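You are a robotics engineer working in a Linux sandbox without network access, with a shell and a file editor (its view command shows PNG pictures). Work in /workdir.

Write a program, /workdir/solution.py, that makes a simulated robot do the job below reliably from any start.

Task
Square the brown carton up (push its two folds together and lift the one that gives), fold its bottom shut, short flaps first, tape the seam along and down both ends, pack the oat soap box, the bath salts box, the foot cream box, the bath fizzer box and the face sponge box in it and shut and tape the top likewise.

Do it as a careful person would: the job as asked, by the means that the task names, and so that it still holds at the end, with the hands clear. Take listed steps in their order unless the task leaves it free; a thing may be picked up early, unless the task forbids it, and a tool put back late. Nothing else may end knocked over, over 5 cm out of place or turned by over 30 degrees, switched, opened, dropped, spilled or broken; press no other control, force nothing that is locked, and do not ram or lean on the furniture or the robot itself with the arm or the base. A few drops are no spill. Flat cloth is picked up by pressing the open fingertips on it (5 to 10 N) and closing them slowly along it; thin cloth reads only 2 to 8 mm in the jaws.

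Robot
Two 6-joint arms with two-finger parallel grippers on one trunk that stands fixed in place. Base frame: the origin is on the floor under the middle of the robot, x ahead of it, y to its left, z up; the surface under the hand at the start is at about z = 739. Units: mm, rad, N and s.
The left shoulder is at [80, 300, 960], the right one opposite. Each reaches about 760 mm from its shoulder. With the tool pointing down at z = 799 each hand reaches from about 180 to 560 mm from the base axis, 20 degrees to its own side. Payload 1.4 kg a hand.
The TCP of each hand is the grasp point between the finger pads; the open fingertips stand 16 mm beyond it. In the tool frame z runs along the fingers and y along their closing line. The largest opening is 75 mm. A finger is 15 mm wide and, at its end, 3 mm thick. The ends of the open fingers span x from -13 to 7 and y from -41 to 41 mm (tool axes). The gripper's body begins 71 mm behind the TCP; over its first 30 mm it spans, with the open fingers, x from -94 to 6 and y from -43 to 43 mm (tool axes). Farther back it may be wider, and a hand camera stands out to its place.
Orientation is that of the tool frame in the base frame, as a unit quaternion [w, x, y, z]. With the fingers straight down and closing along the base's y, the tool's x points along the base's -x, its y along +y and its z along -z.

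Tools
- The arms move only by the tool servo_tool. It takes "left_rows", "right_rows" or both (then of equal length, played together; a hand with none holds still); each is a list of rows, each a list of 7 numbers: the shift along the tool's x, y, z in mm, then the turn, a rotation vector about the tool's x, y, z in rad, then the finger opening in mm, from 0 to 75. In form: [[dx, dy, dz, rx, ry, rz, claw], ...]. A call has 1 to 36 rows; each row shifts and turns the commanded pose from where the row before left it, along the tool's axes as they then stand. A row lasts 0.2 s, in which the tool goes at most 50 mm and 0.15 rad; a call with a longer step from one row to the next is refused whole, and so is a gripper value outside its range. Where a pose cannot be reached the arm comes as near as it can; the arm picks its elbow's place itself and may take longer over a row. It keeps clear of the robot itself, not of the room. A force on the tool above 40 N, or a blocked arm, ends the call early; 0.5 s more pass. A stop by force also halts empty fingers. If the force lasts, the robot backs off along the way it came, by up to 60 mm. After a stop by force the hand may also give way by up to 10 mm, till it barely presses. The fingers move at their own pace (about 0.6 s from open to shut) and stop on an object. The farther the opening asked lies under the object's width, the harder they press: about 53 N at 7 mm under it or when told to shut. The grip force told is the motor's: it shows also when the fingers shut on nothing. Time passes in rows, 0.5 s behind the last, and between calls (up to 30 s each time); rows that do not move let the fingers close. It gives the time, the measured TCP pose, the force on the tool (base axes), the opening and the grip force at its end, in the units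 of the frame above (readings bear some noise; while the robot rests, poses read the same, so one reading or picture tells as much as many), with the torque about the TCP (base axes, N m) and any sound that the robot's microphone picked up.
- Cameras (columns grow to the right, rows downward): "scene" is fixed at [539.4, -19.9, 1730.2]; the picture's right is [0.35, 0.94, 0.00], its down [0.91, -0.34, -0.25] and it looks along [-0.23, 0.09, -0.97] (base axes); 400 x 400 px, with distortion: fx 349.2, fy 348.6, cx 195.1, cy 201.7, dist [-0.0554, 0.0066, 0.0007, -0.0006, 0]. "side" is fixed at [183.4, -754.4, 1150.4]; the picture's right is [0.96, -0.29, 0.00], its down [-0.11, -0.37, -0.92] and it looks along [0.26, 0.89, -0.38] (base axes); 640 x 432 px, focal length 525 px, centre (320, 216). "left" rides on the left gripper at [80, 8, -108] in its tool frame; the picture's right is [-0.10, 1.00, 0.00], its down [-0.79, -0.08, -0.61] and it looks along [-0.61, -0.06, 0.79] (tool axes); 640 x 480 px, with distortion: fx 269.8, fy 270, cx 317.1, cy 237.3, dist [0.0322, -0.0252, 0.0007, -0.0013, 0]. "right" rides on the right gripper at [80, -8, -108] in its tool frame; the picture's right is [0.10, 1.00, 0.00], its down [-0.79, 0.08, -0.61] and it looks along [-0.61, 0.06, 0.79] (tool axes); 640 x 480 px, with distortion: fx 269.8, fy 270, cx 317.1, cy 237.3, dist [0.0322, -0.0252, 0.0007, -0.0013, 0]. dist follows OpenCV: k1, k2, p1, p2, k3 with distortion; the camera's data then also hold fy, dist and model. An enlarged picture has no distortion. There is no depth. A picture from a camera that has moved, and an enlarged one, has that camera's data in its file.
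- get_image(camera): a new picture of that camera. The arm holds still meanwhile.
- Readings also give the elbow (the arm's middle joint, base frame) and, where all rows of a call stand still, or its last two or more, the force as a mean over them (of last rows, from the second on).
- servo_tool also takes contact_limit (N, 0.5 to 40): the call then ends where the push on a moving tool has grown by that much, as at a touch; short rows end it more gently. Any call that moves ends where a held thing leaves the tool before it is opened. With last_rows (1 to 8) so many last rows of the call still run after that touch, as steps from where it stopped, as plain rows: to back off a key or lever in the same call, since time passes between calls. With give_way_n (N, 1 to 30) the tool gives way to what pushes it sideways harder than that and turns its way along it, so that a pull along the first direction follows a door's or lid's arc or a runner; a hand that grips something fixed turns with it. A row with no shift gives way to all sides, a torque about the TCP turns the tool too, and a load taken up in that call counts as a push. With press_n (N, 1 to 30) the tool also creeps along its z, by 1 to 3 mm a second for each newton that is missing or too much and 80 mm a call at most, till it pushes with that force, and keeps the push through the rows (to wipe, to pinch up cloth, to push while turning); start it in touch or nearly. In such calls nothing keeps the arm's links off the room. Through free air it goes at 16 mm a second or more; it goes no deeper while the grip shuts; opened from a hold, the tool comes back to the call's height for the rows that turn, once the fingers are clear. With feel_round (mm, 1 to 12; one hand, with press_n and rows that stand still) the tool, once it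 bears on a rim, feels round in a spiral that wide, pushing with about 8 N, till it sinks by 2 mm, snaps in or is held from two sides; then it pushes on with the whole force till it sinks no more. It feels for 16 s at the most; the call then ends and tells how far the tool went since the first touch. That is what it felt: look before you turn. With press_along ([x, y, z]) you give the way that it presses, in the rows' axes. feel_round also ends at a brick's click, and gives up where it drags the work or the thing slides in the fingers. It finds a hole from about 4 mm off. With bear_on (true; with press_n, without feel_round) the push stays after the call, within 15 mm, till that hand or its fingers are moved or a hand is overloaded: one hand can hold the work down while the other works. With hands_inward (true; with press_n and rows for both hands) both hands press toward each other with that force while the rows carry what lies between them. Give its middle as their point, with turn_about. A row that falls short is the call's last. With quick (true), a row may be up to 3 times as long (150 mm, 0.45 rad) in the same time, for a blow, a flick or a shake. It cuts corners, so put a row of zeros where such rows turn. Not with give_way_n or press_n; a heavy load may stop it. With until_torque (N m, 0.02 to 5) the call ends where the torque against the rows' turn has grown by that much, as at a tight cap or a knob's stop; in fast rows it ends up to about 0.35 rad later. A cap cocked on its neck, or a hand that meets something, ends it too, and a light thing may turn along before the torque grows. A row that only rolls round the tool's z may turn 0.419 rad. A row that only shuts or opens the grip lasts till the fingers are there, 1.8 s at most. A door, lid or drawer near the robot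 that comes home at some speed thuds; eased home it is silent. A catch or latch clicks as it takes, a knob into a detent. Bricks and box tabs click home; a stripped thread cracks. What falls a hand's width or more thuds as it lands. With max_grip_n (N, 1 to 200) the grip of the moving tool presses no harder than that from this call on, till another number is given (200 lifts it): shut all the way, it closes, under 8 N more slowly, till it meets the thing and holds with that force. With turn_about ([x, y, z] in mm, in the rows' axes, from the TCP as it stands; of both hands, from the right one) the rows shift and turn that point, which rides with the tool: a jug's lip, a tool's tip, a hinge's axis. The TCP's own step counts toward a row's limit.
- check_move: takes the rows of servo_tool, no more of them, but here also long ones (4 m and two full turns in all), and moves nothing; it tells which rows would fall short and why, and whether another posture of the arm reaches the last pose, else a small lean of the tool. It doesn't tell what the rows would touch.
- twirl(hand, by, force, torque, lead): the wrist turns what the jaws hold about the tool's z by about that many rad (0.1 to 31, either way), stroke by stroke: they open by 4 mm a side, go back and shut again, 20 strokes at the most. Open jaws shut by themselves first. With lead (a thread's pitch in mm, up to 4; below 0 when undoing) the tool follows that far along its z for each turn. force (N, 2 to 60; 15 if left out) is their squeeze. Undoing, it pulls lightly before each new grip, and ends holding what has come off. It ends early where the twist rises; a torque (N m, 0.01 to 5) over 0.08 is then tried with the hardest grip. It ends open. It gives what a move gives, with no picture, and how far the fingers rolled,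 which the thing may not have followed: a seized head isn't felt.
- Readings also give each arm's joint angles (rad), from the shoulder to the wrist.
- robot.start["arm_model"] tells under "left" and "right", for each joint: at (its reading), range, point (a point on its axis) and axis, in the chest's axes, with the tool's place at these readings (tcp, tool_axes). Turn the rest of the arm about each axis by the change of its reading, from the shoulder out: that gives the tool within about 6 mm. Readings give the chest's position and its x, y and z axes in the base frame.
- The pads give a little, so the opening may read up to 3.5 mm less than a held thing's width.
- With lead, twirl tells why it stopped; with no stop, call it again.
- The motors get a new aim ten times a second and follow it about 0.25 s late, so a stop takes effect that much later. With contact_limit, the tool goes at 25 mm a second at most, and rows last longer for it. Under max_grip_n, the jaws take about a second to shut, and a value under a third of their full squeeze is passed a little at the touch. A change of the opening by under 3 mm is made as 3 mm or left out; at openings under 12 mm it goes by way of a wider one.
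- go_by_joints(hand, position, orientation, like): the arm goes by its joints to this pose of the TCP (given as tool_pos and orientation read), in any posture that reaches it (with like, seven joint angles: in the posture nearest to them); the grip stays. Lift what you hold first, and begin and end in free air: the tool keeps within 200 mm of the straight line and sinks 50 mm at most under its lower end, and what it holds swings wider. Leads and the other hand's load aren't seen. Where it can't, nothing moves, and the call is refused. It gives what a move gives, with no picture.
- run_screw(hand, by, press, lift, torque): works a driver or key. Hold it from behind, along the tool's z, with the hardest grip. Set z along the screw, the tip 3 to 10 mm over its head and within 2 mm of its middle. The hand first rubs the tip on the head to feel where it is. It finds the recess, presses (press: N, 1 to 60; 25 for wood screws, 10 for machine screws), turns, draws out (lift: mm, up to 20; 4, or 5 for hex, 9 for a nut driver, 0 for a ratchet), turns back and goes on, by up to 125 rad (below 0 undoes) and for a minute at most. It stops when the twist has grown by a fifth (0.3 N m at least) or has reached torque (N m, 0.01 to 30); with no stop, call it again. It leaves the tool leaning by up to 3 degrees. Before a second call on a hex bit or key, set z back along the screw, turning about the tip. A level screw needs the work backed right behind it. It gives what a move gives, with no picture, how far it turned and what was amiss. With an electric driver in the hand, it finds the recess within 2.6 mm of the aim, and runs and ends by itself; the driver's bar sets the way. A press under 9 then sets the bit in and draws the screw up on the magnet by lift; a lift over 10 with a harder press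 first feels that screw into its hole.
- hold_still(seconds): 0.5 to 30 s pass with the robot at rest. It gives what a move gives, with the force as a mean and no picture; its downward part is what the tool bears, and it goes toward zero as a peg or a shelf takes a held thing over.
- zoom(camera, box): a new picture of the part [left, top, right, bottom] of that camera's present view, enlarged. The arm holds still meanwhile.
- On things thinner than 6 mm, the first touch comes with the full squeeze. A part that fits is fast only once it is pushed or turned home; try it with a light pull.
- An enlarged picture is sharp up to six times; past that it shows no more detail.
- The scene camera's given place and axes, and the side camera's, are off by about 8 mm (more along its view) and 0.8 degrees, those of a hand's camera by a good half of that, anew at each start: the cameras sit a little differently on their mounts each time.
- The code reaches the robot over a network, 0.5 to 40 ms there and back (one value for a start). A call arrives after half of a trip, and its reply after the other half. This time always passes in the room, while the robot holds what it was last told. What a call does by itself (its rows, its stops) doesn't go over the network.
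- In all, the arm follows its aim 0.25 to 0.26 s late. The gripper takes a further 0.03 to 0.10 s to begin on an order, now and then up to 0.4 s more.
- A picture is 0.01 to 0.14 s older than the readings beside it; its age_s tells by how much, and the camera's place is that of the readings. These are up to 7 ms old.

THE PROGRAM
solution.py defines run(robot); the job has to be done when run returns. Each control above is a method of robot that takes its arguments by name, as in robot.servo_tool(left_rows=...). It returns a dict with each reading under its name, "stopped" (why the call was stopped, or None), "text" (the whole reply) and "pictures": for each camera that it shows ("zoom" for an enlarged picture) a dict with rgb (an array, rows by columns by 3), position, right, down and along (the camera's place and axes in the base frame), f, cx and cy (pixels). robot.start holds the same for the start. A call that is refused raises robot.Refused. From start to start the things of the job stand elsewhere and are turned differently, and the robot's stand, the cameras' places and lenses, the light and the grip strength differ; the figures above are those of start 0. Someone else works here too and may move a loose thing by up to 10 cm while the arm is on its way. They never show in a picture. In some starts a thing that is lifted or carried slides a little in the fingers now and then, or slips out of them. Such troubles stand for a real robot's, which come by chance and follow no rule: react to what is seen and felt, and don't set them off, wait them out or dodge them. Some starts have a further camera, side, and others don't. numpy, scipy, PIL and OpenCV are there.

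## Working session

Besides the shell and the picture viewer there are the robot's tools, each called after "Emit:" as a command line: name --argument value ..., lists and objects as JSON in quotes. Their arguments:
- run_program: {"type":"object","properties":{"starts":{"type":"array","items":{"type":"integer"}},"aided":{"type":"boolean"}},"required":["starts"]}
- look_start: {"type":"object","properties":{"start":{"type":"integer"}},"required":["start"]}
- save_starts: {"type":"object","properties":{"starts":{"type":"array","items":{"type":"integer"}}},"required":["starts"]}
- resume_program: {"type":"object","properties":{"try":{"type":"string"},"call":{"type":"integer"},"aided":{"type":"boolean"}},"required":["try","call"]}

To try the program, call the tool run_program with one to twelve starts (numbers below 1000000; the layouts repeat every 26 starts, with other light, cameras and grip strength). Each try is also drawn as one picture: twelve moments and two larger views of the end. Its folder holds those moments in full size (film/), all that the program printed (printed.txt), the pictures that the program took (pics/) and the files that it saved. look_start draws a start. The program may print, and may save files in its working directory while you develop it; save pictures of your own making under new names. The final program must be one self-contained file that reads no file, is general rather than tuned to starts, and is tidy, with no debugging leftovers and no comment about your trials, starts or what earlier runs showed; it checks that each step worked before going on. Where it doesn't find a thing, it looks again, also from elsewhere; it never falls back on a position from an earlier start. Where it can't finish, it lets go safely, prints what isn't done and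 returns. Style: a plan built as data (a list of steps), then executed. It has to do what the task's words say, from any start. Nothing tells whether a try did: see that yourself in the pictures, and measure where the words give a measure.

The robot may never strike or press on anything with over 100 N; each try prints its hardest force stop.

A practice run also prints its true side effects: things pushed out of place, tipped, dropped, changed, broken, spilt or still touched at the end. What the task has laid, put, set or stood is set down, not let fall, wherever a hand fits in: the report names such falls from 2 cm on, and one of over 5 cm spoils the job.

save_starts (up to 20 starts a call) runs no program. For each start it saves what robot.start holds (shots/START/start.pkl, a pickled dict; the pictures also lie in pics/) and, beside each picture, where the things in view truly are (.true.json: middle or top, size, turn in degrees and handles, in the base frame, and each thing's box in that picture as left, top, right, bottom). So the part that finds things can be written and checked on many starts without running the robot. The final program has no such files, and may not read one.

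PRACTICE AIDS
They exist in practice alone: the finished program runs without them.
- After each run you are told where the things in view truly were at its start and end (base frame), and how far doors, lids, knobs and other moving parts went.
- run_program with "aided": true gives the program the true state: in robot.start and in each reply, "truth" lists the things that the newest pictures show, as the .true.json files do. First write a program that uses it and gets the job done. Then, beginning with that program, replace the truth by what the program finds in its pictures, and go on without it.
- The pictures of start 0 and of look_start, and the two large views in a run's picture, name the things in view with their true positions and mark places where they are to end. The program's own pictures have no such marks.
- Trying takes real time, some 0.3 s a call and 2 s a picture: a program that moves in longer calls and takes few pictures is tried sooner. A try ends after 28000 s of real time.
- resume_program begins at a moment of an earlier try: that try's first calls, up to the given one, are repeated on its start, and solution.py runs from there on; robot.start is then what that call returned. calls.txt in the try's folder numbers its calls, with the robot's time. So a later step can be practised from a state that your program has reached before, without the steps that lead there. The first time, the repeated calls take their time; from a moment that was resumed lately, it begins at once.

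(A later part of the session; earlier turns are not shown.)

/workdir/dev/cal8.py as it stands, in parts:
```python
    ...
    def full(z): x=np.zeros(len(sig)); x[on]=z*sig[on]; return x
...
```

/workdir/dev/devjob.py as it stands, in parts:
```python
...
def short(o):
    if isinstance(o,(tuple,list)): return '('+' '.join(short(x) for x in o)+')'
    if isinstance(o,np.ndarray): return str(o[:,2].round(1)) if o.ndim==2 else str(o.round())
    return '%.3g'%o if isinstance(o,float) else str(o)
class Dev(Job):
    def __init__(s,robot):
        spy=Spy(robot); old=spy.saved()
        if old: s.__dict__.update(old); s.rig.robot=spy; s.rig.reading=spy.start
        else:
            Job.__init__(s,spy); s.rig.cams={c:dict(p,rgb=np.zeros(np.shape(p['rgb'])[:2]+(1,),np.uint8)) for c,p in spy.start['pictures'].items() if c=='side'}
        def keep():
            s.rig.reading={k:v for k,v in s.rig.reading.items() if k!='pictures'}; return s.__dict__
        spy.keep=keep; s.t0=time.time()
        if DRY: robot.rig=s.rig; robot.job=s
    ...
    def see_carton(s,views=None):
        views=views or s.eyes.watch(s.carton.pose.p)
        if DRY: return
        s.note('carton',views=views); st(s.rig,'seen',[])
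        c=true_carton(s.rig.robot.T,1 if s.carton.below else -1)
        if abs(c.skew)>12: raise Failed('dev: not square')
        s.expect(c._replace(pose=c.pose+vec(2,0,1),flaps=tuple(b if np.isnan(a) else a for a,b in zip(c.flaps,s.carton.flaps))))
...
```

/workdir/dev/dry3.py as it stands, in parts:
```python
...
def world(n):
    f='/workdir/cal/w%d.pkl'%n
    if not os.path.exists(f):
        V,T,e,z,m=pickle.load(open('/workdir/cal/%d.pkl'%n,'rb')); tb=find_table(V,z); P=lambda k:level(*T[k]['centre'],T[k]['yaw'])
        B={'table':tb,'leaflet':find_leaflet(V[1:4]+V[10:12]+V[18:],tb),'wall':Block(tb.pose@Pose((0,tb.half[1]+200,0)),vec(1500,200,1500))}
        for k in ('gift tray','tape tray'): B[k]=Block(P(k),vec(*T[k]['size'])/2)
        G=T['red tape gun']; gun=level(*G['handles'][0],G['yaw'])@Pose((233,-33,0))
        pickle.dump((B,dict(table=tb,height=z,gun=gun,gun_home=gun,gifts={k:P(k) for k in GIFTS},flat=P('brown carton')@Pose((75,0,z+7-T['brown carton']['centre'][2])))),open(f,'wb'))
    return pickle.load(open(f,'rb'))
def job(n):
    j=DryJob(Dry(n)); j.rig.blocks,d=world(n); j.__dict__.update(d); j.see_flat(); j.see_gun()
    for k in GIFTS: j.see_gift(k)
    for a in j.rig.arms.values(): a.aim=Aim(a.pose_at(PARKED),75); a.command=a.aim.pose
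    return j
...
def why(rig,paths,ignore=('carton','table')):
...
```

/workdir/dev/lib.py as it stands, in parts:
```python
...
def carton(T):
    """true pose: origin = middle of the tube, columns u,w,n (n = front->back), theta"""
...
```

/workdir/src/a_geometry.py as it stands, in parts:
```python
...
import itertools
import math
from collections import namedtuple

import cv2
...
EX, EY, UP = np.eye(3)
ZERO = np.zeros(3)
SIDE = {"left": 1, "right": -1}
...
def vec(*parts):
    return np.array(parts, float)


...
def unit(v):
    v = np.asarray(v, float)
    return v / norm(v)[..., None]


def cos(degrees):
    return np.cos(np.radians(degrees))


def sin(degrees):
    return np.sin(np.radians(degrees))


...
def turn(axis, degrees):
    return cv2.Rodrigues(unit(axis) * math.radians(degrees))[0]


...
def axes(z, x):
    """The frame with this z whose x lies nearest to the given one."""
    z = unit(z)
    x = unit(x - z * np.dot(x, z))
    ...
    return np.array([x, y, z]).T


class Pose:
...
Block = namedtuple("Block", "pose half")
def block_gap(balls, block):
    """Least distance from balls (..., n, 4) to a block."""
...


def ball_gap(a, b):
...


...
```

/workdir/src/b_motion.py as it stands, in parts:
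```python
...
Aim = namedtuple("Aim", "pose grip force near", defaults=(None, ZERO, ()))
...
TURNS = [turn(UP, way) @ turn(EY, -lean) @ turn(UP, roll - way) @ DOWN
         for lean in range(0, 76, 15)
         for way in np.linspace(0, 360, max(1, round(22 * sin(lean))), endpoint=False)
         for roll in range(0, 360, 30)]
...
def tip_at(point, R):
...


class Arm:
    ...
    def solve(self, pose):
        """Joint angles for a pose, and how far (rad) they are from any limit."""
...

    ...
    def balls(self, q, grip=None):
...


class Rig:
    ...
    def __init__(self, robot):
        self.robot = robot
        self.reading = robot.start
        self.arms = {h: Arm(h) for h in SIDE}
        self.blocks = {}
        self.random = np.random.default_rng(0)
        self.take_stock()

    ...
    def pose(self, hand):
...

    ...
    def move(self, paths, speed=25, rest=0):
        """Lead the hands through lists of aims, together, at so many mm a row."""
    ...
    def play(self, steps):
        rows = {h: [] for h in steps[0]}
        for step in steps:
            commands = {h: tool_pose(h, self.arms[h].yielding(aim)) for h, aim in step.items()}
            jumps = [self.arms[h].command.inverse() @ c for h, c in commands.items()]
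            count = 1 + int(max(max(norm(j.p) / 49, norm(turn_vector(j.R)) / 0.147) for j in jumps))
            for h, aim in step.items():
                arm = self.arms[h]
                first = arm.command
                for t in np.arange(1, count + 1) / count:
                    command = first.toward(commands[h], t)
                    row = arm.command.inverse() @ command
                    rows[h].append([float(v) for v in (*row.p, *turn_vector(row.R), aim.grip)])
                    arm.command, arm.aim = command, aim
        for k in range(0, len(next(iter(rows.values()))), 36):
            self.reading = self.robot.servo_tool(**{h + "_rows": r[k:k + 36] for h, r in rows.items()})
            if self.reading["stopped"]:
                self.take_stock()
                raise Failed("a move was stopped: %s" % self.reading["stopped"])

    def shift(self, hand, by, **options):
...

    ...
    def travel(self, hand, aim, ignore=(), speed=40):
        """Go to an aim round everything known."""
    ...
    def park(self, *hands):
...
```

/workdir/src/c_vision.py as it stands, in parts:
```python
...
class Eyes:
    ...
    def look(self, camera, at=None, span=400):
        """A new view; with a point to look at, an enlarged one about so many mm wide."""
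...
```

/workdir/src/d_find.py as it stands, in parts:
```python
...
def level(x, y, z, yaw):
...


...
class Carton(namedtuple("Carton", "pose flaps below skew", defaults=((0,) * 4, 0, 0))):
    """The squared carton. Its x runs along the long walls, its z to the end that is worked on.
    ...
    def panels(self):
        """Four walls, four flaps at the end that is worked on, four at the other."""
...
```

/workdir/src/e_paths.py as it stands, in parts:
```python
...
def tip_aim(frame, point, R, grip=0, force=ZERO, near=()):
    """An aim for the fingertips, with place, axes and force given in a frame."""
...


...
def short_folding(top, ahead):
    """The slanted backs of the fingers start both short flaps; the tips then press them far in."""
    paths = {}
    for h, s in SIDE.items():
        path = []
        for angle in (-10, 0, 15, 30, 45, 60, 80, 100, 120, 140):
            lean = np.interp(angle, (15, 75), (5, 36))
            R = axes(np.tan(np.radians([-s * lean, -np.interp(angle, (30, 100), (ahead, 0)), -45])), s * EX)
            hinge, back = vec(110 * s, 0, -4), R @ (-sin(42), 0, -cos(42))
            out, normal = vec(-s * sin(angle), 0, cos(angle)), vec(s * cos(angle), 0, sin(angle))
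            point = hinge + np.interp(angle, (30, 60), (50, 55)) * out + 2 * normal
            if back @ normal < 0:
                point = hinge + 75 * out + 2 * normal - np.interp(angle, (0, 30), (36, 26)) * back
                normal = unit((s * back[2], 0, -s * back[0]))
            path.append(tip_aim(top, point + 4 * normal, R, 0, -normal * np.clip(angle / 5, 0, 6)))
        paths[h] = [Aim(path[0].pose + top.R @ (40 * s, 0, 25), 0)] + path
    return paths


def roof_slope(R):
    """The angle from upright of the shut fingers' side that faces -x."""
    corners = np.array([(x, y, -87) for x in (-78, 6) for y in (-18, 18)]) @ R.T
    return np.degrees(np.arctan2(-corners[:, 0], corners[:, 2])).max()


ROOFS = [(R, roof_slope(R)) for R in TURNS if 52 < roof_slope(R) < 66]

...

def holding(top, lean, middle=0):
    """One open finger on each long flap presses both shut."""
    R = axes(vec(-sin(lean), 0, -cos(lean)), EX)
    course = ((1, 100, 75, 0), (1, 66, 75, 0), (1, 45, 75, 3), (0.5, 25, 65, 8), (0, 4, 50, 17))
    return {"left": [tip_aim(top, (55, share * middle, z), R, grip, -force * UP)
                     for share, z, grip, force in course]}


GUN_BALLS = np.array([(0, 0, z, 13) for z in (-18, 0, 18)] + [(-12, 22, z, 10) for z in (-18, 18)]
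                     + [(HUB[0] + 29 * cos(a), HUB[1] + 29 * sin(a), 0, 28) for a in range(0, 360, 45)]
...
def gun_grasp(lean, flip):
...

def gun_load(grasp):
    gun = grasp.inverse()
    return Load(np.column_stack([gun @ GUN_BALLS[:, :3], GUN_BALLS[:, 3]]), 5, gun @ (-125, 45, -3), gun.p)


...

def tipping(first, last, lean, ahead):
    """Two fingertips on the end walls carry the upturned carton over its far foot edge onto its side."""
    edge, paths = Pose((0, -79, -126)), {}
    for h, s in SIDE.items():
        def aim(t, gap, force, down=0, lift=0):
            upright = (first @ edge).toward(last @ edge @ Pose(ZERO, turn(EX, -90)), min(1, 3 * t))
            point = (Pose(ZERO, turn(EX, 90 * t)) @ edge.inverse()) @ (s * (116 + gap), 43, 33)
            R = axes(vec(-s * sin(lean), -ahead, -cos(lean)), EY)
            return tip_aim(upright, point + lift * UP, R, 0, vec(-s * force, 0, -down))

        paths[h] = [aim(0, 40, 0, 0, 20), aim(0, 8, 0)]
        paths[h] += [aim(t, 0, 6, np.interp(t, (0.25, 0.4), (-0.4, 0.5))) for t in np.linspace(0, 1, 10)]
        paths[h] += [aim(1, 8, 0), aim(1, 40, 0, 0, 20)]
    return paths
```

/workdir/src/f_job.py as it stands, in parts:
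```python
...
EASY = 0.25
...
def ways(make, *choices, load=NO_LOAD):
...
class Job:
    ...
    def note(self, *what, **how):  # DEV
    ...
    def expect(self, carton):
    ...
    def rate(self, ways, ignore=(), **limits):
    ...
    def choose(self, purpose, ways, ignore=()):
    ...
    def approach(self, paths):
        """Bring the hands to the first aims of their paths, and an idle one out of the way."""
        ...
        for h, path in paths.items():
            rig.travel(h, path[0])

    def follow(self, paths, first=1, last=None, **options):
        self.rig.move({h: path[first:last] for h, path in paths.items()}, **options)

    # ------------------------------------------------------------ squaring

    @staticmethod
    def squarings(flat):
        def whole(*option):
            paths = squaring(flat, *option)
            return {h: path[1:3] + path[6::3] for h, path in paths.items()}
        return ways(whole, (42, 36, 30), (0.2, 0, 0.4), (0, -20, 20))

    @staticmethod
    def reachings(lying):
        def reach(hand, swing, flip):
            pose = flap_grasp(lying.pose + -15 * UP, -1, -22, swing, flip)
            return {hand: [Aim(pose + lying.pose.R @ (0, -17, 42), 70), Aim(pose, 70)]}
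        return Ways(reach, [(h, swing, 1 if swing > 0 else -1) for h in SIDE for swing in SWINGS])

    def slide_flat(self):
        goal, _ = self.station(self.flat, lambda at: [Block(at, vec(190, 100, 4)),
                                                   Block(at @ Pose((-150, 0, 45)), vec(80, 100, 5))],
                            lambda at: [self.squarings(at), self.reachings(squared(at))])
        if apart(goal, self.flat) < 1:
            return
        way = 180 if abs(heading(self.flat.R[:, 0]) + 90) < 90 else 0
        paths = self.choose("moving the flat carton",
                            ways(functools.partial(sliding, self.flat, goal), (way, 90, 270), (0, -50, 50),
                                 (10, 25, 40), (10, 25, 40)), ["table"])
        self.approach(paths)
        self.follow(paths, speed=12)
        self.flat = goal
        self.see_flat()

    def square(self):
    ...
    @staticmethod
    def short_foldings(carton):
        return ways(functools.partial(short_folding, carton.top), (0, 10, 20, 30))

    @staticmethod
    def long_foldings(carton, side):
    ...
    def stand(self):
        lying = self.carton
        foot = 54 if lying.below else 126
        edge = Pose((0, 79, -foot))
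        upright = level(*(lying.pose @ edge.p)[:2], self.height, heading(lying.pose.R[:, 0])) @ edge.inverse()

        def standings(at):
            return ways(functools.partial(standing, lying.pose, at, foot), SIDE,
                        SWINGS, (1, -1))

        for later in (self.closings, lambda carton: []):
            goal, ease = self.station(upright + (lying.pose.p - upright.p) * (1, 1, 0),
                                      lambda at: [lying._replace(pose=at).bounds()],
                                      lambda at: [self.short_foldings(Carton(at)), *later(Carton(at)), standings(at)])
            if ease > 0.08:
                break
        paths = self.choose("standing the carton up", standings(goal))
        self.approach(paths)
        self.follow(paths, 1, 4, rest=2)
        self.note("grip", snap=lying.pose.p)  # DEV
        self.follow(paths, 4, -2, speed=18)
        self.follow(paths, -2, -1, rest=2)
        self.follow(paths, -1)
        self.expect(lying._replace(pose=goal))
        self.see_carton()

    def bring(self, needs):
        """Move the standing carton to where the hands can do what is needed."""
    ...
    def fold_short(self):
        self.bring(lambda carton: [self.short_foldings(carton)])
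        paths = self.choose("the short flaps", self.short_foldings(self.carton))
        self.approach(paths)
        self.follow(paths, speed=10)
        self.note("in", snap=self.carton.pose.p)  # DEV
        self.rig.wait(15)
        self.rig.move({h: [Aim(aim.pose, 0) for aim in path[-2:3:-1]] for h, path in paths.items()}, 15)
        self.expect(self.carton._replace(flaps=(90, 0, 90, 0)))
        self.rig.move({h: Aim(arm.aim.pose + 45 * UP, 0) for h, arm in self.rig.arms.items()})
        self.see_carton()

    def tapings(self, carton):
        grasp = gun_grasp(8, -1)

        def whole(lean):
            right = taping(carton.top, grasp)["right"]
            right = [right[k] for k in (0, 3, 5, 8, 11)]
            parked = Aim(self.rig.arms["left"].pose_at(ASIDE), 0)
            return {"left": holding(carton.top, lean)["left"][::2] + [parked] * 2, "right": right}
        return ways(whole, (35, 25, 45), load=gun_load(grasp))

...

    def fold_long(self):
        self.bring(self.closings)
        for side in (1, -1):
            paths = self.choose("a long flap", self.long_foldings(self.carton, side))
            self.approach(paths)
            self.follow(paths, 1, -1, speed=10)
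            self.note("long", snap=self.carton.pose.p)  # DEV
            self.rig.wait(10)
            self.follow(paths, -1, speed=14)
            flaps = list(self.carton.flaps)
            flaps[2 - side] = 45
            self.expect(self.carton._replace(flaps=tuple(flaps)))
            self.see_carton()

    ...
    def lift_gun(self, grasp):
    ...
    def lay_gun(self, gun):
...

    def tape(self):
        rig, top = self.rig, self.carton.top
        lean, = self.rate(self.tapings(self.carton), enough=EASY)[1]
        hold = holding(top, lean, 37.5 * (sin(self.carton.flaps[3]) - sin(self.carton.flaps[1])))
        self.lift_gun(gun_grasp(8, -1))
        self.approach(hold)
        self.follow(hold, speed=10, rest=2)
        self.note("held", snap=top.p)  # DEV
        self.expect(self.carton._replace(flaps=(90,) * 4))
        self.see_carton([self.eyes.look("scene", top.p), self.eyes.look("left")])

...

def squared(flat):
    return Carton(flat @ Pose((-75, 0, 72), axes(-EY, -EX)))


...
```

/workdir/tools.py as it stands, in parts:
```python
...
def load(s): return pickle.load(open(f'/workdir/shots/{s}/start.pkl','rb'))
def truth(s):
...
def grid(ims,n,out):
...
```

```bash
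cd /workdir && cat > dev/s4.py <<'E'
import sys; sys.path.insert(0,'/workdir/dev')
from dry3 import *
j=job(4); rig=j.rig
for k in list(rig.blocks):
    if k not in('table',): del rig.blocks[k]
L,Rr=rig.arms['left'],rig.arms['right']
def gun(top,x,z,lam,g): return top@Pose((x,0,z),axes(EY,vec(-sin(lam),0,-cos(lam))))@g
T=[R for R in TURNS if R[2,2]<-.4]
def scan(top,lam=55):
    C=[]
    for a in (100,50,0,-50):
      for b in (-62,62):
        for R in T:
            q,m=L.solve(tip_at(top@(a,b,4),R))
            if m>.15: C.append((q,m-.05,a,b,R))
    if not C: return (-9,)
    BL=L.balls(np.array([c[0] for c in C]),0); m=np.array([c[1] for c in C])
    m=np.minimum(m,np.min([block_gap(BL,k)/60 for k in ROBOT_BLOCKS],0)); m=np.minimum(m,block_gap(BL[:,6:],Block(top@Pose(-51*UP),vec(114,79,53)))/25)
    best=(-9,)
    for gl in (-10,8,25):
        g=gun_grasp(gl,-1); Rr.load=gun_load(g)
        e1=min(Rr.solve(gun(top,*p,g))[1] for p in ((-156,-62,5),(-126,25,5),(-10,15,5)))-.05
        S=[Rr.solve(gun(top,*p,g)) for p in ((104,15,lam),(126,-55,lam),(150,40,lam))]
        BR=Rr.balls(np.array([s[0] for s in S]),22); e2=min(min(s[1] for s in S)-.05,*(block_gap(BR,k).min()/60 for k in ROBOT_BLOCKS))
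        if min(e1,e2)<=best[0]: continue
        e=np.minimum(m,np.min([(ball_gap(BL,b[None])-10)/60 for b in BR[:2]],0)); k=e.argmax()
        best=max(best,(min(e1,e2,e[k]),gl,e1,e2,e[k],*C[k][2:4],tuple(C[k][4][:,2].round(1))))
    return best
for zc in (126,54):
  print('centre height',zc)
  for az in (90,105,120,135,150,165):
    o='%3d'%az; B=(-9,)
    for x in (380,430,480,530,580):
      o+=' |'
      for y in (-180,-100,-20,60,140):
        b=scan(Carton(level(x,y,j.height+zc,az)).top); o+=' %2d'%np.clip(b[0]*100,-9,99); B=max(B,b+(x,y))
    print(o,short(B),flush=True)
E
time python3 dev/s4.py
```

```text
centre height 126
 90 | -9  3 -9 -9 -9 | -9 17 -9 -9 -9 | -9 13 -9 -9 -9 | -9 -1 -9 -9 -9 | -9 -9 -9 -9 -9 (0.171 -10 0.171 0.27 0.189 0 62 (0.4 -0.3 -0.9) 430 -100)
105 | 10 16 13 -9 -9 | -9  5 17 -9 -9 | -9 -6 16 -9 -9 | -9 -9  4 -9 -9 | -9 -9 -9 -9 -9 (0.179 -10 0.312 0.253 0.179 50 62 (0.5 0 -0.9) 430 -20)
120 | -2 -9 -9 -9 -9 | 32 25 30 14 -9 | 27 13 23 15 -9 | -7 -2  0 11 -9 | -9 -9 -9  0 -9 (0.328 8 0.669 0.409 0.328 100 -62 (-0.1 -0.9 -0.5) 430 -180)
135 | -8 -9 -9 -9 -9 |  2  8  6  0 -9 | 31 48 31 38 21 | 33 35 33 28 16 |  9 19 22 11  1 (0.49 8 0.654 0.49 0.49 50 -62 (0.2 -0.8 -0.5) 480 -100)
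150 | -9 -9 -9 -9 -9 |  0  4  7 -6 -9 |  2 25 23 23 32 |  0  7 13 25  8 | -5  2  3 -4 -9 (0.322 -10 0.365 0.349 0.322 100 -62 (0.5 -0.7 -0.5) 480 140)
165 | -7 -9 -9 -9 -9 | -9 -2 -3  7  6 | -9  0  2 10  0 | -9 -7 -5 -9 -9 | -9 -9 -9 -9 -9 (0.104 -10 0.178 0.104 0.712 -50 -62 (0.5 -0.5 -0.7) 480 60)
centre height 54
 90 | -4  4 -9 -9 -9 | -9 -2 -9 -9 -9 | -9 -9 -9 -9 -9 | -9 -5 -9 -9 -9 | -9 -9 -9 -9 -9 (0.0469 8 0.0799 0.0469 0.116 50 62 (0.1 -0.2 -1) 380 -100)
105 | 14 11 -9 -9 -9 |  5 12 -1 -9 -9 | -9 25 -3 -9 -9 | -9 23  6 -9 -9 | -9  0  0 -9 -9 (0.255 8 0.571 0.406 0.255 50 62 (0.4 -0.3 -0.9) 480 -100)
120 | -9 -9 -9 -9 -9 | 29 26 17 -7 -9 | 32 33 30 -2 -9 | 11 16 19 21 -9 | -9 -9 12 10 -9 (0.335 8 0.735 0.485 0.335 50 -62 (-0.1 -0.9 -0.5) 480 -100)
135 | -9 -9 -9 -9 -9 | -9 -9 -9 -9 -9 | 39 30 33 22 -4 | 22 28 44 37  2 | 15 31 33 31 20 (0.449 8 0.632 0.449 0.49 50 -62 (0.2 -0.8 -0.5) 530 -20)
150 | -9 -9 -9 -9 -9 |  0 -9 -9 -9 -9 |  5  4  7  7  3 | -9  5 21 19  2 | -7  0 -1  0 -9 (0.217 8 0.29 0.217 0.556 50 -62 (0.2 -0.8 -0.5) 530 -20)
165 | -9 -9 -9 -9 -9 | -9 -9 -9 -9 -9 | -9 -9  0  7 -3 | -9 -9 -8 -9 -9 | -9 -9 -9 -9 -9 (0.0737 8 0.133 0.0737 0.801 0 -62 (0.3 -0.7 -0.7) 480 60)
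real	1m43.227s
user	1m24.027s
sys	0m17.870s
```

```bash
cd /workdir
cat > dev/s5.py <<'E'
import sys; sys.path.insert(0,'/workdir/dev')
from dry3 import *
j=job(4); rig=j.rig
for k in list(rig.blocks):
    if k not in('table',): del rig.blocks[k]
def sf(top,h,ahead,twist):
    s=SIDE[h]; path=[]
    for angle in (-10, 15, 45, 80, 100, 140):
        lean = np.interp(angle, (15, 75), (5, 36))
        R = turn(UP,twist)@axes(np.tan(np.radians([-s * lean, -np.interp(angle, (30, 100), (ahead, 0)), -45])), s * EX)
        hinge, back = vec(110 * s, 0, -4), R @ (-sin(42), 0, -cos(42))
        out, normal = vec(-s * sin(angle), 0, cos(angle)), vec(s * cos(angle), 0, sin(angle))
        point = hinge + np.interp(angle, (30, 60), (50, 55)) * out + 2 * normal
        if back @ normal < 0:
            point = hinge + 75 * out + 2 * normal - np.interp(angle, (0, 30), (36, 26)) * back
        path.append(tip_aim(top, point + 4 * normal, R, 0, ZERO, Carton(top@Pose(-51*UP)).panels()[5:8:2]))
    return {h:[Aim(path[0].pose + top.R @ (40 * s, 0, 25), 0)] + path}
if __name__=='__main__':
 for zc in (126,54):
  print('centre height',zc)
  for az in (105,120,135):
    o='%3d'%az
    for x in (430,480,530):
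      o+=' |'
      for y in (-180,-100,-20,60):
        top=Carton(level(x,y,j.height+zc,az)).top
        r=[j.rate(ways(functools.partial(sf,top,h),(0,10,20,30,40),(-30,-15,0,15,30)),['table']) for h in SIDE]
        o+=' %2d/%2d'%tuple(np.clip([a[0]*100 for a in r],-9,99))
        if (x,y,az)==(480,-100,120): k=[a[1] for a in r]; P=[a[2] for a in r]
    print(o,flush=True)
  print(k); [why(rig,p) for p in P]
E
time python3 dev/s5.py
```

```text
centre height 126
105 | 12/40 44/47 63/53 67/38 | -9/33 29/32 52/27 65/13 | -9/20  3/21 24/14 37/-1
120 | 15/30 45/38 69/27 77/27 | -7/16 32/24 58/17 72/ 1 | -9/-9  8/-6 30/-9 58/-9
135 | -3/ 2 40/15 40/19 50/ 2 | -9/-9 29/-9 44/-9 61/-9 | -9/-9 12/-9 34/-9 63/-9
[(40, -15), (30, -30)]
    left 0.63:j3 0.54:reach 0.32:reach 0.40:reach 0.48:reach 0.35:reach 0.52:reach
    right 0.37:reach 0.54:reach 0.57:reach 0.59:reach 0.27:near0 0.25:reach 0.29:reach
centre height 54
105 | 27/40 62/55 86/70 78/53 |  5/40 46/50 69/42 84/27 | -9/29 18/27 40/27 53/13
120 | 31/39 66/40 80/44 75/32 |  7/36 51/34 76/27 82/16 | -8/ 6 23/ 9 47/ 2 68/-9
135 | 14/12 40/34 64/30 70/17 |  3/ 8 40/11 66/ 3 79/-9 | -9/-9 27/-9 48/-9 77/-9
[(40, -15), (20, -30)]
    left 0.90:j4 0.74:reach 0.52:reach 0.60:reach 0.66:reach 0.51:reach 0.65:reach
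    right 0.35:reach 0.50:reach 0.54:reach 0.60:reach 0.42:near0 0.40:near0 0.40:near0
real	0m9.131s
user	0m9.193s
sys	0m0.058s
```

```bash
cd /workdir && cat > dev/s6.py <<'E'
import sys; sys.path.insert(0,'/workdir/dev')
from dry3 import *
ims=[]
for n in range(26):
    T=tools.truth(n); im=np.full((200,300,3),255,np.uint8)
    def px(p): return np.int32(np.stack([150-p[...,1]/5-10,200-p[...,0]/5],-1)*16)
    def rect(P,size,col): cv2.polylines(im,[px(P@(vec((1,1,0),(1,-1,0),(-1,-1,0),(-1,1,0))*size/2))],True,col,1,cv2.LINE_AA,4)
    for k,t in T.items():
        if 'size' in t and 'yaw' in t and 'carton' not in k: rect(level(*t['centre'],t['yaw']),vec(*t['size']),(200,0,0) if 'gun' in k else (0,120,0))
    t=T['brown carton']; rect(level(*t['centre'],t['yaw'])@Pose(75*EX),vec(372,252,0),(170,120,60))
    rect(level(465,-70,0,123),vec(228,158,0),(0,0,255)); rect(ROBOT_BLOCKS[0].pose,2*ROBOT_BLOCKS[0].half,(0,0,0))
    cv2.putText(im,str(n),(3,14),0,.5,(0,0,0)); cv2.rectangle(im,(0,0),(299,199),(180,180,180)); ims.append(im)
tools.grid(ims,6,'v/a.png')
E
python3 dev/s6.py
```

```text
Traceback (most recent call last):
  File "/workdir/dev/s6.py", line 10, in <module>
    t=T['brown carton']; rect(level(*t['centre'],t['yaw'])@Pose(75*EX),vec(372,252,0),(170,120,60))
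      ~^^^^^^^^^^^^^^^^
KeyError: 'brown carton'
```

View /workdir/v/a.png

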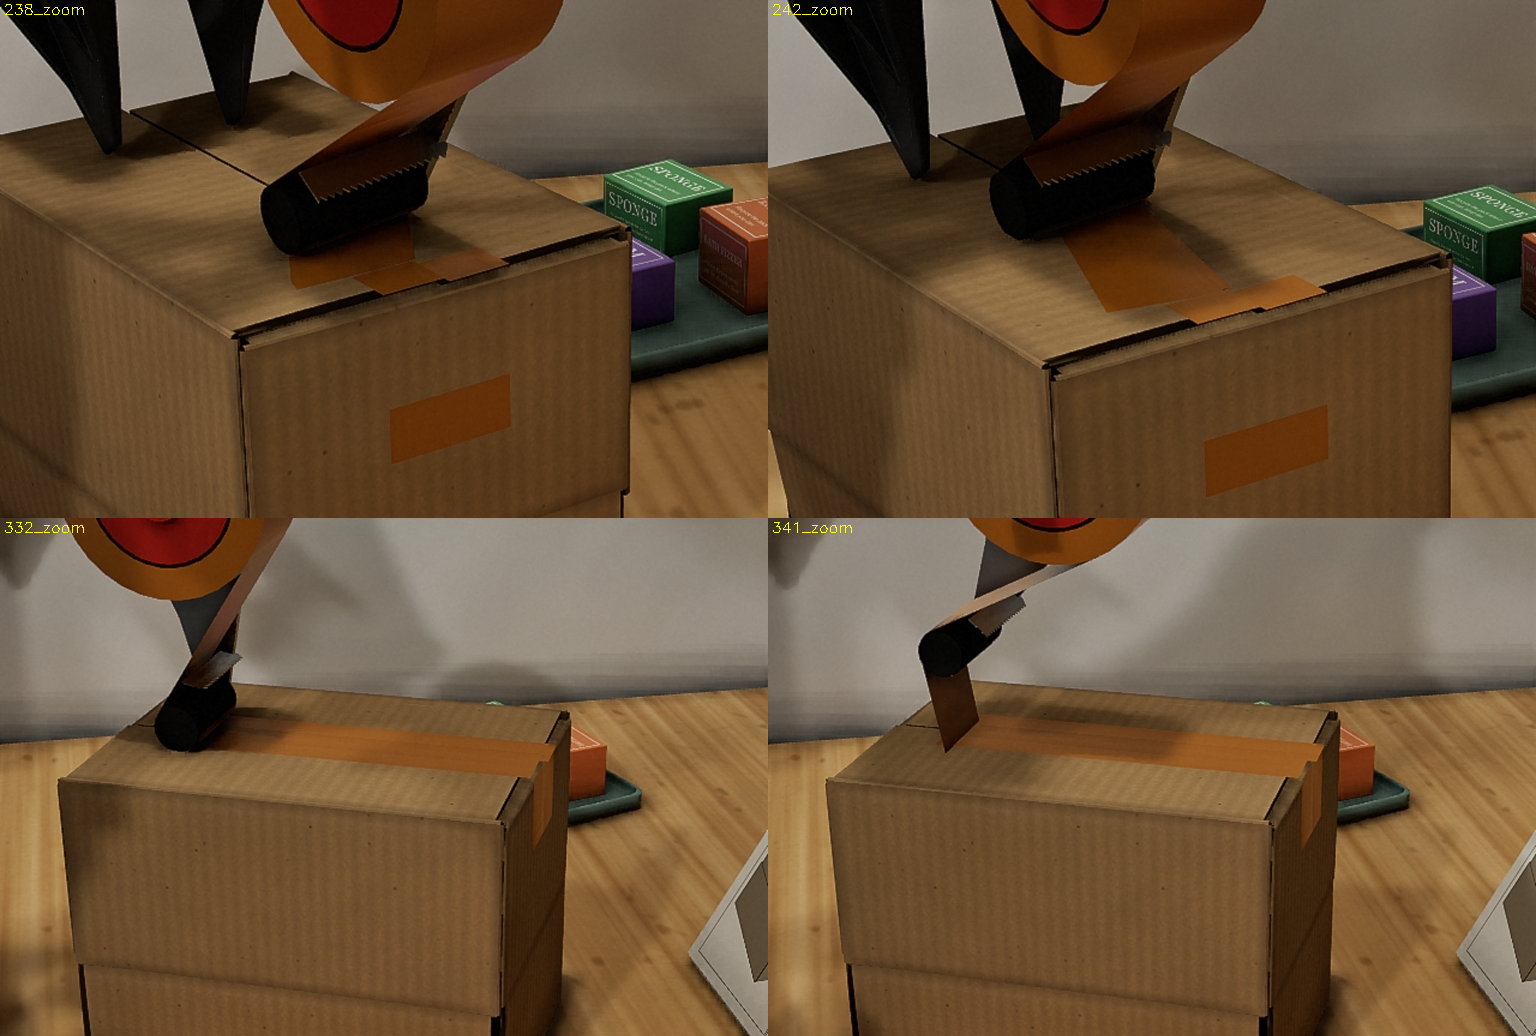

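```bash
cd /workdir && sed -i "s/    t=T\['brown carton'\]; rect/    t=T.get('brown carton'); t and rect/" dev/s6.py && python3 dev/s6.py
```

```text
(no output)
```

View /workdir/v/a.png

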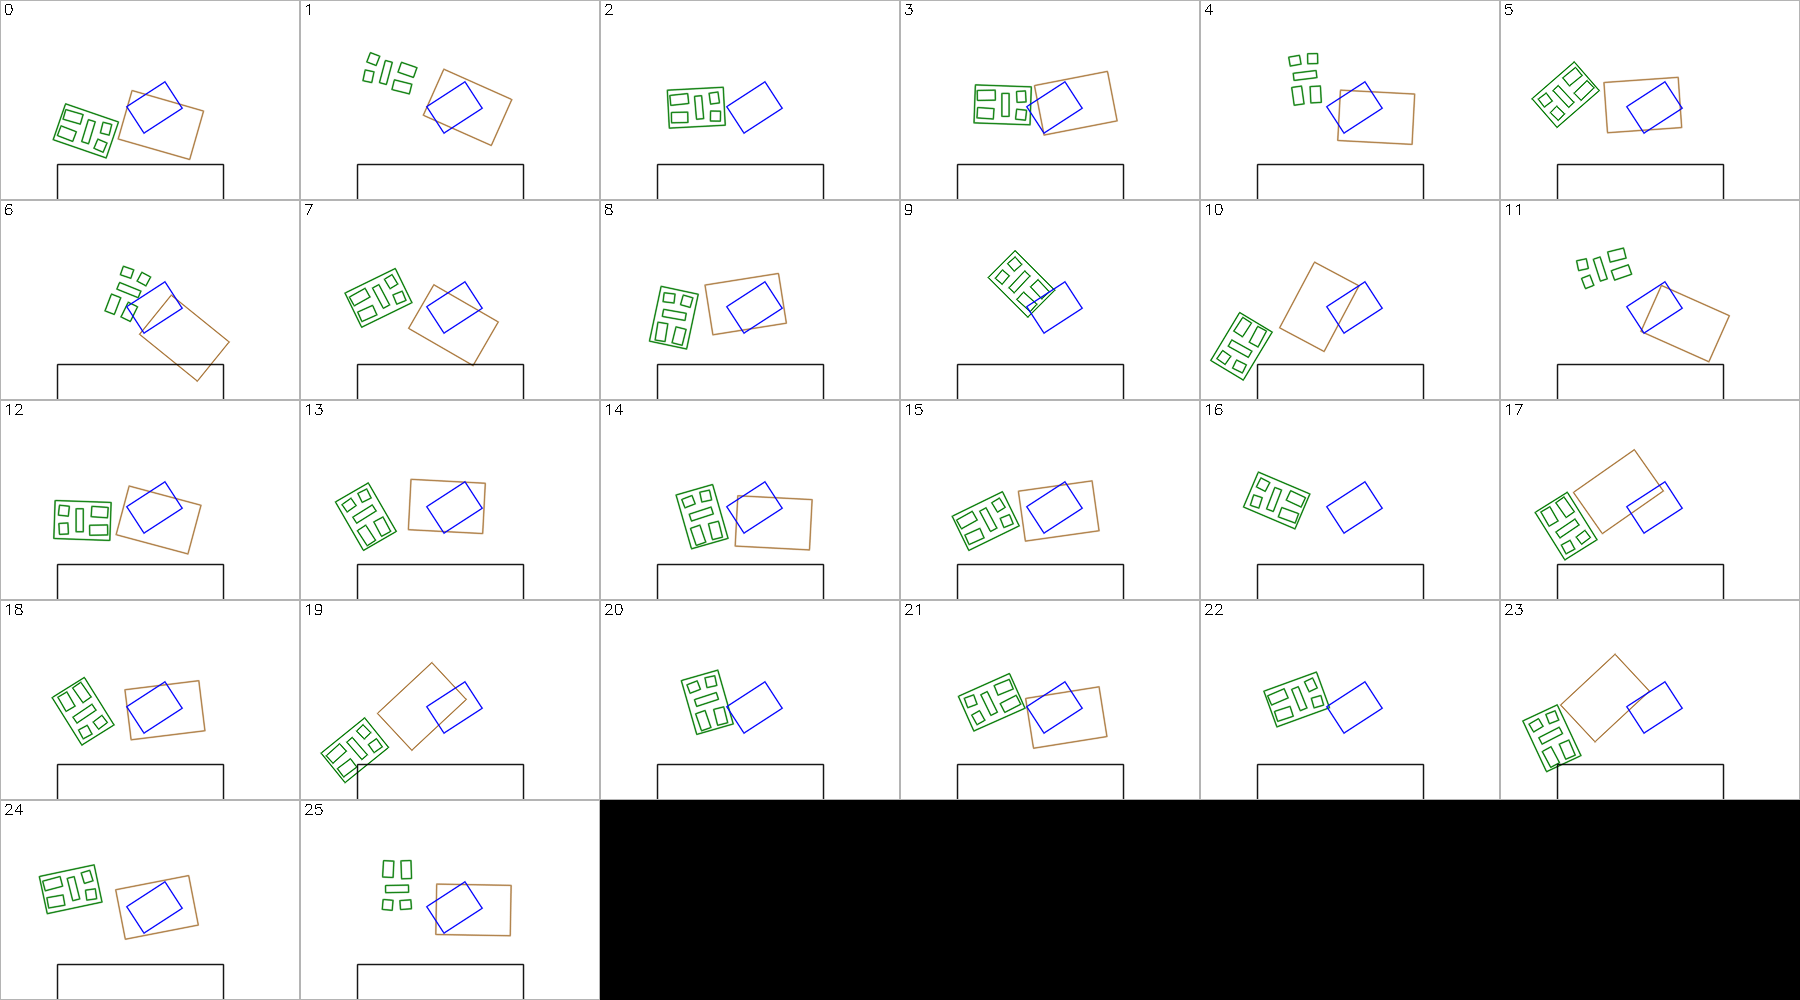

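```bash
cd /workdir && python3 - <<'E'
import re
p='src/e_paths.py'; s=open(p).read()
a=s.index('def short_folding'); b=s.index('def roof_slope')
s=s[:a]+'''def short_folding(carton, hand, ahead, twist):
    """The slanted back of the fingers starts a short flap; their tips then press it far in."""
    s, path, near = SIDE[hand], [], Carton(carton.pose).panels()[5:8:2]
    for angle in (-10, 0, 15, 30, 45, 60, 80, 100, 120, 140):
        lean = np.interp(angle, (15, 75), (5 + abs(twist) / 8, 36))
        z = np.tan(np.radians([-s * lean, -np.interp(angle, (30, 100), (ahead, 0)), -45]))
        R = turn(UP, twist) @ axes(z, s * EX)
        hinge, back = vec(110 * s, 0, -4), R @ (-sin(42), 0, -cos(42))
        out, normal = vec(-s * sin(angle), 0, cos(angle)), vec(s * cos(angle), 0, sin(angle))
        point = hinge + np.interp(angle, (30, 60), (50, 55)) * out + 2 * normal
        if back @ normal < 0:
            point = hinge + 75 * out + 2 * normal - np.interp(angle, (0, 30), (36, 26)) * back
            normal = unit((s * back[2], 0, -s * back[0]))
            if normal[2] < 0.68:
                return None
        path.append(tip_aim(carton.top, point + 4 * normal, R, 0, -normal * np.clip(angle / 5, 0, 6), near))
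    return {hand: [Aim(path[0].pose + carton.pose.R @ (40 * s, 0, 25), 0)] + path}


'''+s[b:]
a=s.index('    path = []\n    for angle in (0, 15, 35'); b=s.index('def holding')
s=s[:a]+'''
    def aim(angle, force):
        out, face = vec(-sin(angle), 0, cos(angle)), max(angle, slope)
        point, normal = 45 * out, vec(cos(face), 0, sin(face))
        if angle < slope:
            point = 75 * out + np.interp(angle, (0, 55), (20, 30)) * vec(sin(slope), 0, -cos(slope))
        return tip_aim(hinge, point + 5 * normal, R, 0, -force * unit(normal + 0.7 * UP),
                       near if angle < 80 else ())

    path = [aim(*step) for step in ((0, 0), (15, 10), (35, 9), (55, 10), (70, 13), (88, 14), (60, 0))]
    return {hand: [Aim(path[0].pose + 60 * UP, 0), *path, Aim(path[-1].pose + hinge.R @ (25, 0, 70), 0)]}


'''+s[b:]
s=s.replace('if 52 < roof_slope(R) < 66','if 56 < roof_slope(R) < 68')
s=s.replace('''GUN_BALLS = np''','''def steadying(top, along, R):
    """The left fingertips press on the far edge of the shut carton, beside the gun's way."""
    near = [Block(top @ Pose(-51 * UP), vec(114, 79, 52))]
    course = (((along, -105, 50), 0), ((along, -56, 20), 0), ((along, -56, 5), 15))
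    return {"left": [tip_aim(top, point, R, 0, -force * UP, near) for point, force in course]}


GUN_BALLS = np''')
s=s.replace("GUN_BALLS[:, 3]]), 5, gun","GUN_BALLS[:, 3]]), 4.6, gun")
a=s.index('def taping'); b=s.index('def tipping')
s=s[:a]+'''Stroke = namedtuple("Stroke", "first last normal")
Stroke.__doc__ = "A run of the roller's middle between two (x, z, lean of the gun) over a face of the carton."
STRIP = [Stroke((-126, -66, 5), (-126, -10, 5), -EX), Stroke((-103, 15, 5), (-10, 15, 5), UP),
         Stroke((-10, 15, 5), (103, 15, 56), UP), Stroke((126, -11, 56), (126, -62, 56), EX)]
TEAR = (150, 45, 56)


def gun_aim(top, place, force=ZERO):
    x, z, lean = place
    gun = Pose((x, 0, z), axes(EY, vec(-sin(lean), 0, -cos(lean))))
    return Aim(top @ gun @ TAPING_GRASP, 0, top.R @ force)


'''+s[b:]
s=s.replace('''def gun_load(grasp):''','''TAPING_GRASP = gun_grasp(8, -1)


def gun_load(grasp):''')
open(p,'w').write(s)

p='src/f_job.py'; s=open(p).read()
s=s.replace('''    def short_foldings(carton):
        return ways(functools.partial(short_folding, carton.top), (0, 10, 20, 30))
''','''    def short_foldings(carton):
        return [ways(functools.partial(short_folding, carton, h), (0, 15, 30, 40), (0, -15, -30)) for h in SIDE]
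''')
s=s.replace("lambda at: [self.short_foldings(Carton(at)), *later","lambda at: [*self.short_foldings(Carton(at)), *later")
s=s.replace('''        self.bring(lambda carton: [self.short_foldings(carton)])
        paths = self.choose("the short flaps", self.short_foldings(self.carton))
''','''        self.bring(self.short_foldings)
        paths = {h: self.choose("a short flap", way)[h] for h, way in zip(SIDE, self.short_foldings(self.carton))}
''')
a=s.index('    def tapings'); b=s.index('    def fold_long')
s=s[:a]+'''    @staticmethod
    def holdings(carton):
        right = [gun_aim(carton.top, place) for place in ((-156, -66, 5), *STRIP[1][:2])]
        return ways(lambda lean: {"right": right, "left": holding(carton.top, lean)["left"][::2]},
                    (35, 25, 45), load=gun_load(TAPING_GRASP))

    @staticmethod
    def steadyings(carton):
        right = [gun_aim(carton.top, place) for place in (*STRIP[2][:2], *STRIP[3][:2], TEAR)]

        def both(R, along):
            left = steadying(carton.top, along, R)["left"]
            return {"right": right, "left": left[:1] * 2 + left[2:] * 3}
        return [ways(lambda: {"right": right}, load=gun_load(TAPING_GRASP)),
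                ways(both, INWARD, (50, 90), load=gun_load(TAPING_GRASP))]

    def closings(self, carton):
        alone, steadied = self.steadyings(carton)
        return [alone, self.holdings(carton), steadied, self.long_foldings(carton, 1),
                self.long_foldings(carton._replace(flaps=(90, 45, 90, 0)), -1)]

'''+s[b:]
a=s.index('    def tape(self)'); b=s.index('def squared')
s=s[:a]+'''    def hold(self):
        top = self.carton.top
        lean, = self.rate(self.holdings(self.carton), enough=EASY)[1]
        hold = holding(top, lean, 37.5 * (sin(self.carton.flaps[3]) - sin(self.carton.flaps[1])))
        self.lift_gun(TAPING_GRASP)
        self.approach(hold)
        self.follow(hold, speed=10, rest=2)
        self.note("held", snap=top.p)  # DEV
        self.expect(self.carton._replace(flaps=(90,) * 4))
        self.see_carton([self.eyes.look("scene", top.p), self.eyes.look("left")])

    def roll(self, stroke):
        """Press the roller on and run it along a stroke, steering by where it has got to."""
        rig, top, normal = self.rig, self.carton.top, stroke.normal
        first, last, off = vec(*stroke.first), vec(*stroke.last), vec(normal[0], normal[2], 0)
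        trim, heard = ZERO, len(rig.sounds)
        for place, force in ((first + 12 * off, 0), (first + 8 * off, 0), (first, 2), (first, 7),
                             (first + 0.7 * (last - first), 7), (last, 7), (last, 0), (last + 12 * off, 0)):
            aim = gun_aim(top, place, -force * normal)
            rig.move({"right": aim._replace(pose=aim.pose + top.R @ trim)}, 7, rest=1)
            roller = rig.arms["right"].load.contact
            lag = (aim.pose @ roller - rig.pose("right") @ roller) @ top.R
            trim = np.clip(trim + 0.7 * (lag - normal * (lag @ normal) * (force > 0)), -20, 20)
            self.note("roll", option=(place, force, lag.round(), rig.sounds[heard:]))  # DEV
        return "rip" in rig.sounds[heard:]

    def tape(self):
        rig, top = self.rig, self.carton.top
        steady = steadying(top, *self.rate(self.steadyings(self.carton)[1], enough=EASY + 0.1)[1][::-1])
        rig.travel("right", gun_aim(top, (-156, -66, 5)))
        self.roll(STRIP[0])
        rig.move({"right": gun_aim(top, (-134, 24, 5))}, 10)
        self.note("wall1", snap=top.p)  # DEV
        self.roll(STRIP[1])
        self.note("half", snap=top.p)  # DEV
        rig.shift("left", 60 * UP, speed=12)
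        rig.travel("left", steady["left"][0])
        self.roll(STRIP[2])
        rig.move({"right": gun_aim(top, (134, 24, 56))}, 10)
        self.follow(steady, speed=10, rest=1)
        self.note("steady", snap=top.p)  # DEV
        self.roll(STRIP[3])
        rig.move({"right": gun_aim(top, TEAR)}, 15)
        self.note("cut", snap=top.p)  # DEV
        rig.move({"left": steady["left"][1::-1]}, 12)
        rig.park("left")
        self.lay_gun(self.gun)
        self.see_carton()


INWARD = [R for R in TURNS if R[1, 2] > 0.45 and R[2, 2] < -0.4]


'''+s[b:]
open(p,'w').write(s)
p='src/b_motion.py'; s=open(p).read()
s=s.replace("        self.blocks = {}\n","        self.blocks = {}\n        self.sounds = []\n")
s=s.replace('''            if self.reading["stopped"]:''','''            self.sounds += re.findall(r"\\w+", str(self.reading.get("heard", "")))
            if self.reading["stopped"]:''')
open(p,'w').write(s)
p='src/a_geometry.py'; s=open(p).read(); s=s.replace("import math\n","import math\nimport re\n"); open(p,'w').write(s)
p='dev/devjob.py'; s=open(p).read()
s=s.replace("s.rig.robot=spy; s.rig.reading=spy.start","s.rig.robot=spy; s.rig.reading=spy.start; s.rig.sounds=[]")
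open(p,'w').write(s)
E
time python3 dev/dry3.py 4,6,10 slide_flat square stand fold_short fold_long turn_gun hold tape | grep -v roll
```

```text
##### 4
== slide_flat  (clock 0.5)
  station 0.16 (416 -179 -101 0) cpu0
  moving the flat carton 0.67 (180 0 25 10) cpu0
== square  (clock 11.5)
  touch  (30 0.2 0) cpu0
  open  (5.5 1.14e-13 376 359) cpu0
== stand  (clock 55.0)
  station -0.30 (430 -105 79 True) cpu11
  station -0.30 (430 -105 79 True) cpu21
  standing the carton up 0.07 (right -36 -1) cpu21
== fold_short  (clock 79.3)
  station -0.30 (430 -105 79 True) cpu32
  a short flap -0.15 None cpu32
FAILED the arms have no room for a short flap [275, 98]
##### 6
== slide_flat  (clock 0.5)
  station 0.04 (432 -259 -97 126) cpu4
  moving the flat carton -0.15 None cpu4
FAILED the arms have no room for moving the flat carton [162, 98]
##### 10
== slide_flat  (clock 0.5)
  station 0.14 (438 106 -68 30) cpu2
  moving the flat carton 0.39 (90 0 40 10) cpu2
== square  (clock 13.5)
  touch  (36 0.2 -20) cpu2
  open  (5.5 -1.14e-13 376 359) cpu2
== stand  (clock 59.2)
  station -0.30 (410 175 112 True) cpu12
  station -0.30 (410 175 112 True) cpu21
  standing the carton up 0.04 (left 36 1) cpu21
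== fold_short  (clock 83.9)
  station -0.30 (410 175 112 True) cpu31
  a short flap -0.15 None cpu31
FAILED the arms have no room for a short flap [275, 98]
real	1m9.041s
user	1m9.170s
sys	0m0.191s
```

```bash
cd /workdir && python3 - <<'E'
p='src/e_paths.py'; s=open(p).read()
s=s.replace('''            if normal[2] < 0.68:
                return None
''','').replace("(5 + abs(twist) / 8, 36)","(5 - abs(twist) / 10, 36)")
open(p,'w').write(s)
E
time python3 dev/dry3.py 4,10 slide_flat square stand fold_short fold_long turn_gun hold tape | grep -v roll; grep -n hold_still runs/060_start4/calls.txt; grep "==" runs/060_start4/printed.txt
```

```text
##### 4
== slide_flat  (clock 0.5)
  station 0.16 (416 -179 -101 0) cpu0
  moving the flat carton 0.67 (180 0 25 10) cpu0
== square  (clock 11.5)
  touch  (30 0.2 0) cpu0
  open  (5.5 1.14e-13 376 359) cpu0
== stand  (clock 55.0)
  station 0.03 (460 -145 127 50) cpu19
  station 0.14 (400 -105 95 30) cpu24
  standing the carton up 0.24 (left 60 1) cpu24
== fold_short  (clock 75.9)
  station 0.25 (400 -105 95 0) cpu25
  a short flap 0.45 (30 0) cpu25
  a short flap 0.37 (15 0) cpu25
== fold_long  (clock 115.1)
  station 0.13 (460 -145 135 72.1) cpu30
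  moving the carton 0.01 (left 1 45 1) cpu30
  a long flap 0.37 (left ([-0.1  0.9 -0.5] 65.1)) cpu30
  a long flap 0.44 (left ([-0.1 -0.9 -0.5] 65.1)) cpu30
== turn_gun  (clock 197.9)
  turn gun 0.44 (50 0) cpu31
== hold  (clock 215.9)
== tape  (clock 231.7)
##### 10
== slide_flat  (clock 0.5)
  station 0.14 (438 106 -68 30) cpu1
  moving the flat carton 0.39 (90 0 40 10) cpu1
== square  (clock 13.5)
  touch  (36 0.2 -20) cpu1
  open  (5.5 -1.14e-13 376 359) cpu1
== stand  (clock 59.2)
  station -0.27 (440 -64.7 136 242) cpu43
  station 0.14 (410 95.3 80 80) cpu49
  standing the carton up 0.33 (right -60 -1) cpu50
== fold_short  (clock 80.1)
  station 0.25 (410 95.3 80 0) cpu50
  a short flap 0.32 (30 0) cpu50
  a short flap 0.40 (30 0) cpu50
== fold_long  (clock 114.3)
  station 0.03 (500 55.3 152 98.5) cpu57
  moving the carton 0.02 (left 1 45 1) cpu57
  a long flap 0.62 (left ([ 0.5  0.7 -0.5] 61)) cpu57
  a long flap 0.36 (left ([-0.  -0.7 -0.7] 58)) cpu57
== turn_gun  (clock 190.5)
  turn gun -0.69 (50 30) cpu58
  ! ('right', 359, 334) margin -0.03 []
  ! ('right', 359, 335) margin -0.52 ['tape tray']
  ! ('right', 359, 337) margin -0.51 ['tape tray']
  ! ('right', 359, 338) margin -0.51 ['tape tray']
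  ! ('right', 359, 339) margin -0.62 []
== hold  (clock 208.5)
  ! ('right', 365, 324) margin -0.03 []
  ! ('right', 365, 325) margin -0.56 ['tape tray']
  ! ('right', 365, 329) margin -0.62 []
== tape  (clock 225.9)
  ! ('right', 407, 334) margin -0.03 []
  ! ('right', 407, 335) margin -0.57 ['tape tray']
  ! ('right', 407, 337) margin -0.56 ['tape tray']
  ! ('right', 407, 338) margin -0.56 ['tape tray']
  ! ('right', 407, 339) margin -0.66 []
1:1 1.1 s hold_still
39:39 94.0 s hold_still
48:48 114.2 s hold_still
49:49 115.2 s hold_still
84:84 172.6 s hold_still
91:91 182.2 s hold_still
105:105 212.6 s hold_still
111:111 240.2 s hold_still
119:119 252.9 s hold_still
== square  (clock 115.2)
== stand  (clock 182.2)
== fold_short  (clock 212.6)
real	1m34.017s
user	1m35.244s
sys	0m0.213s
```

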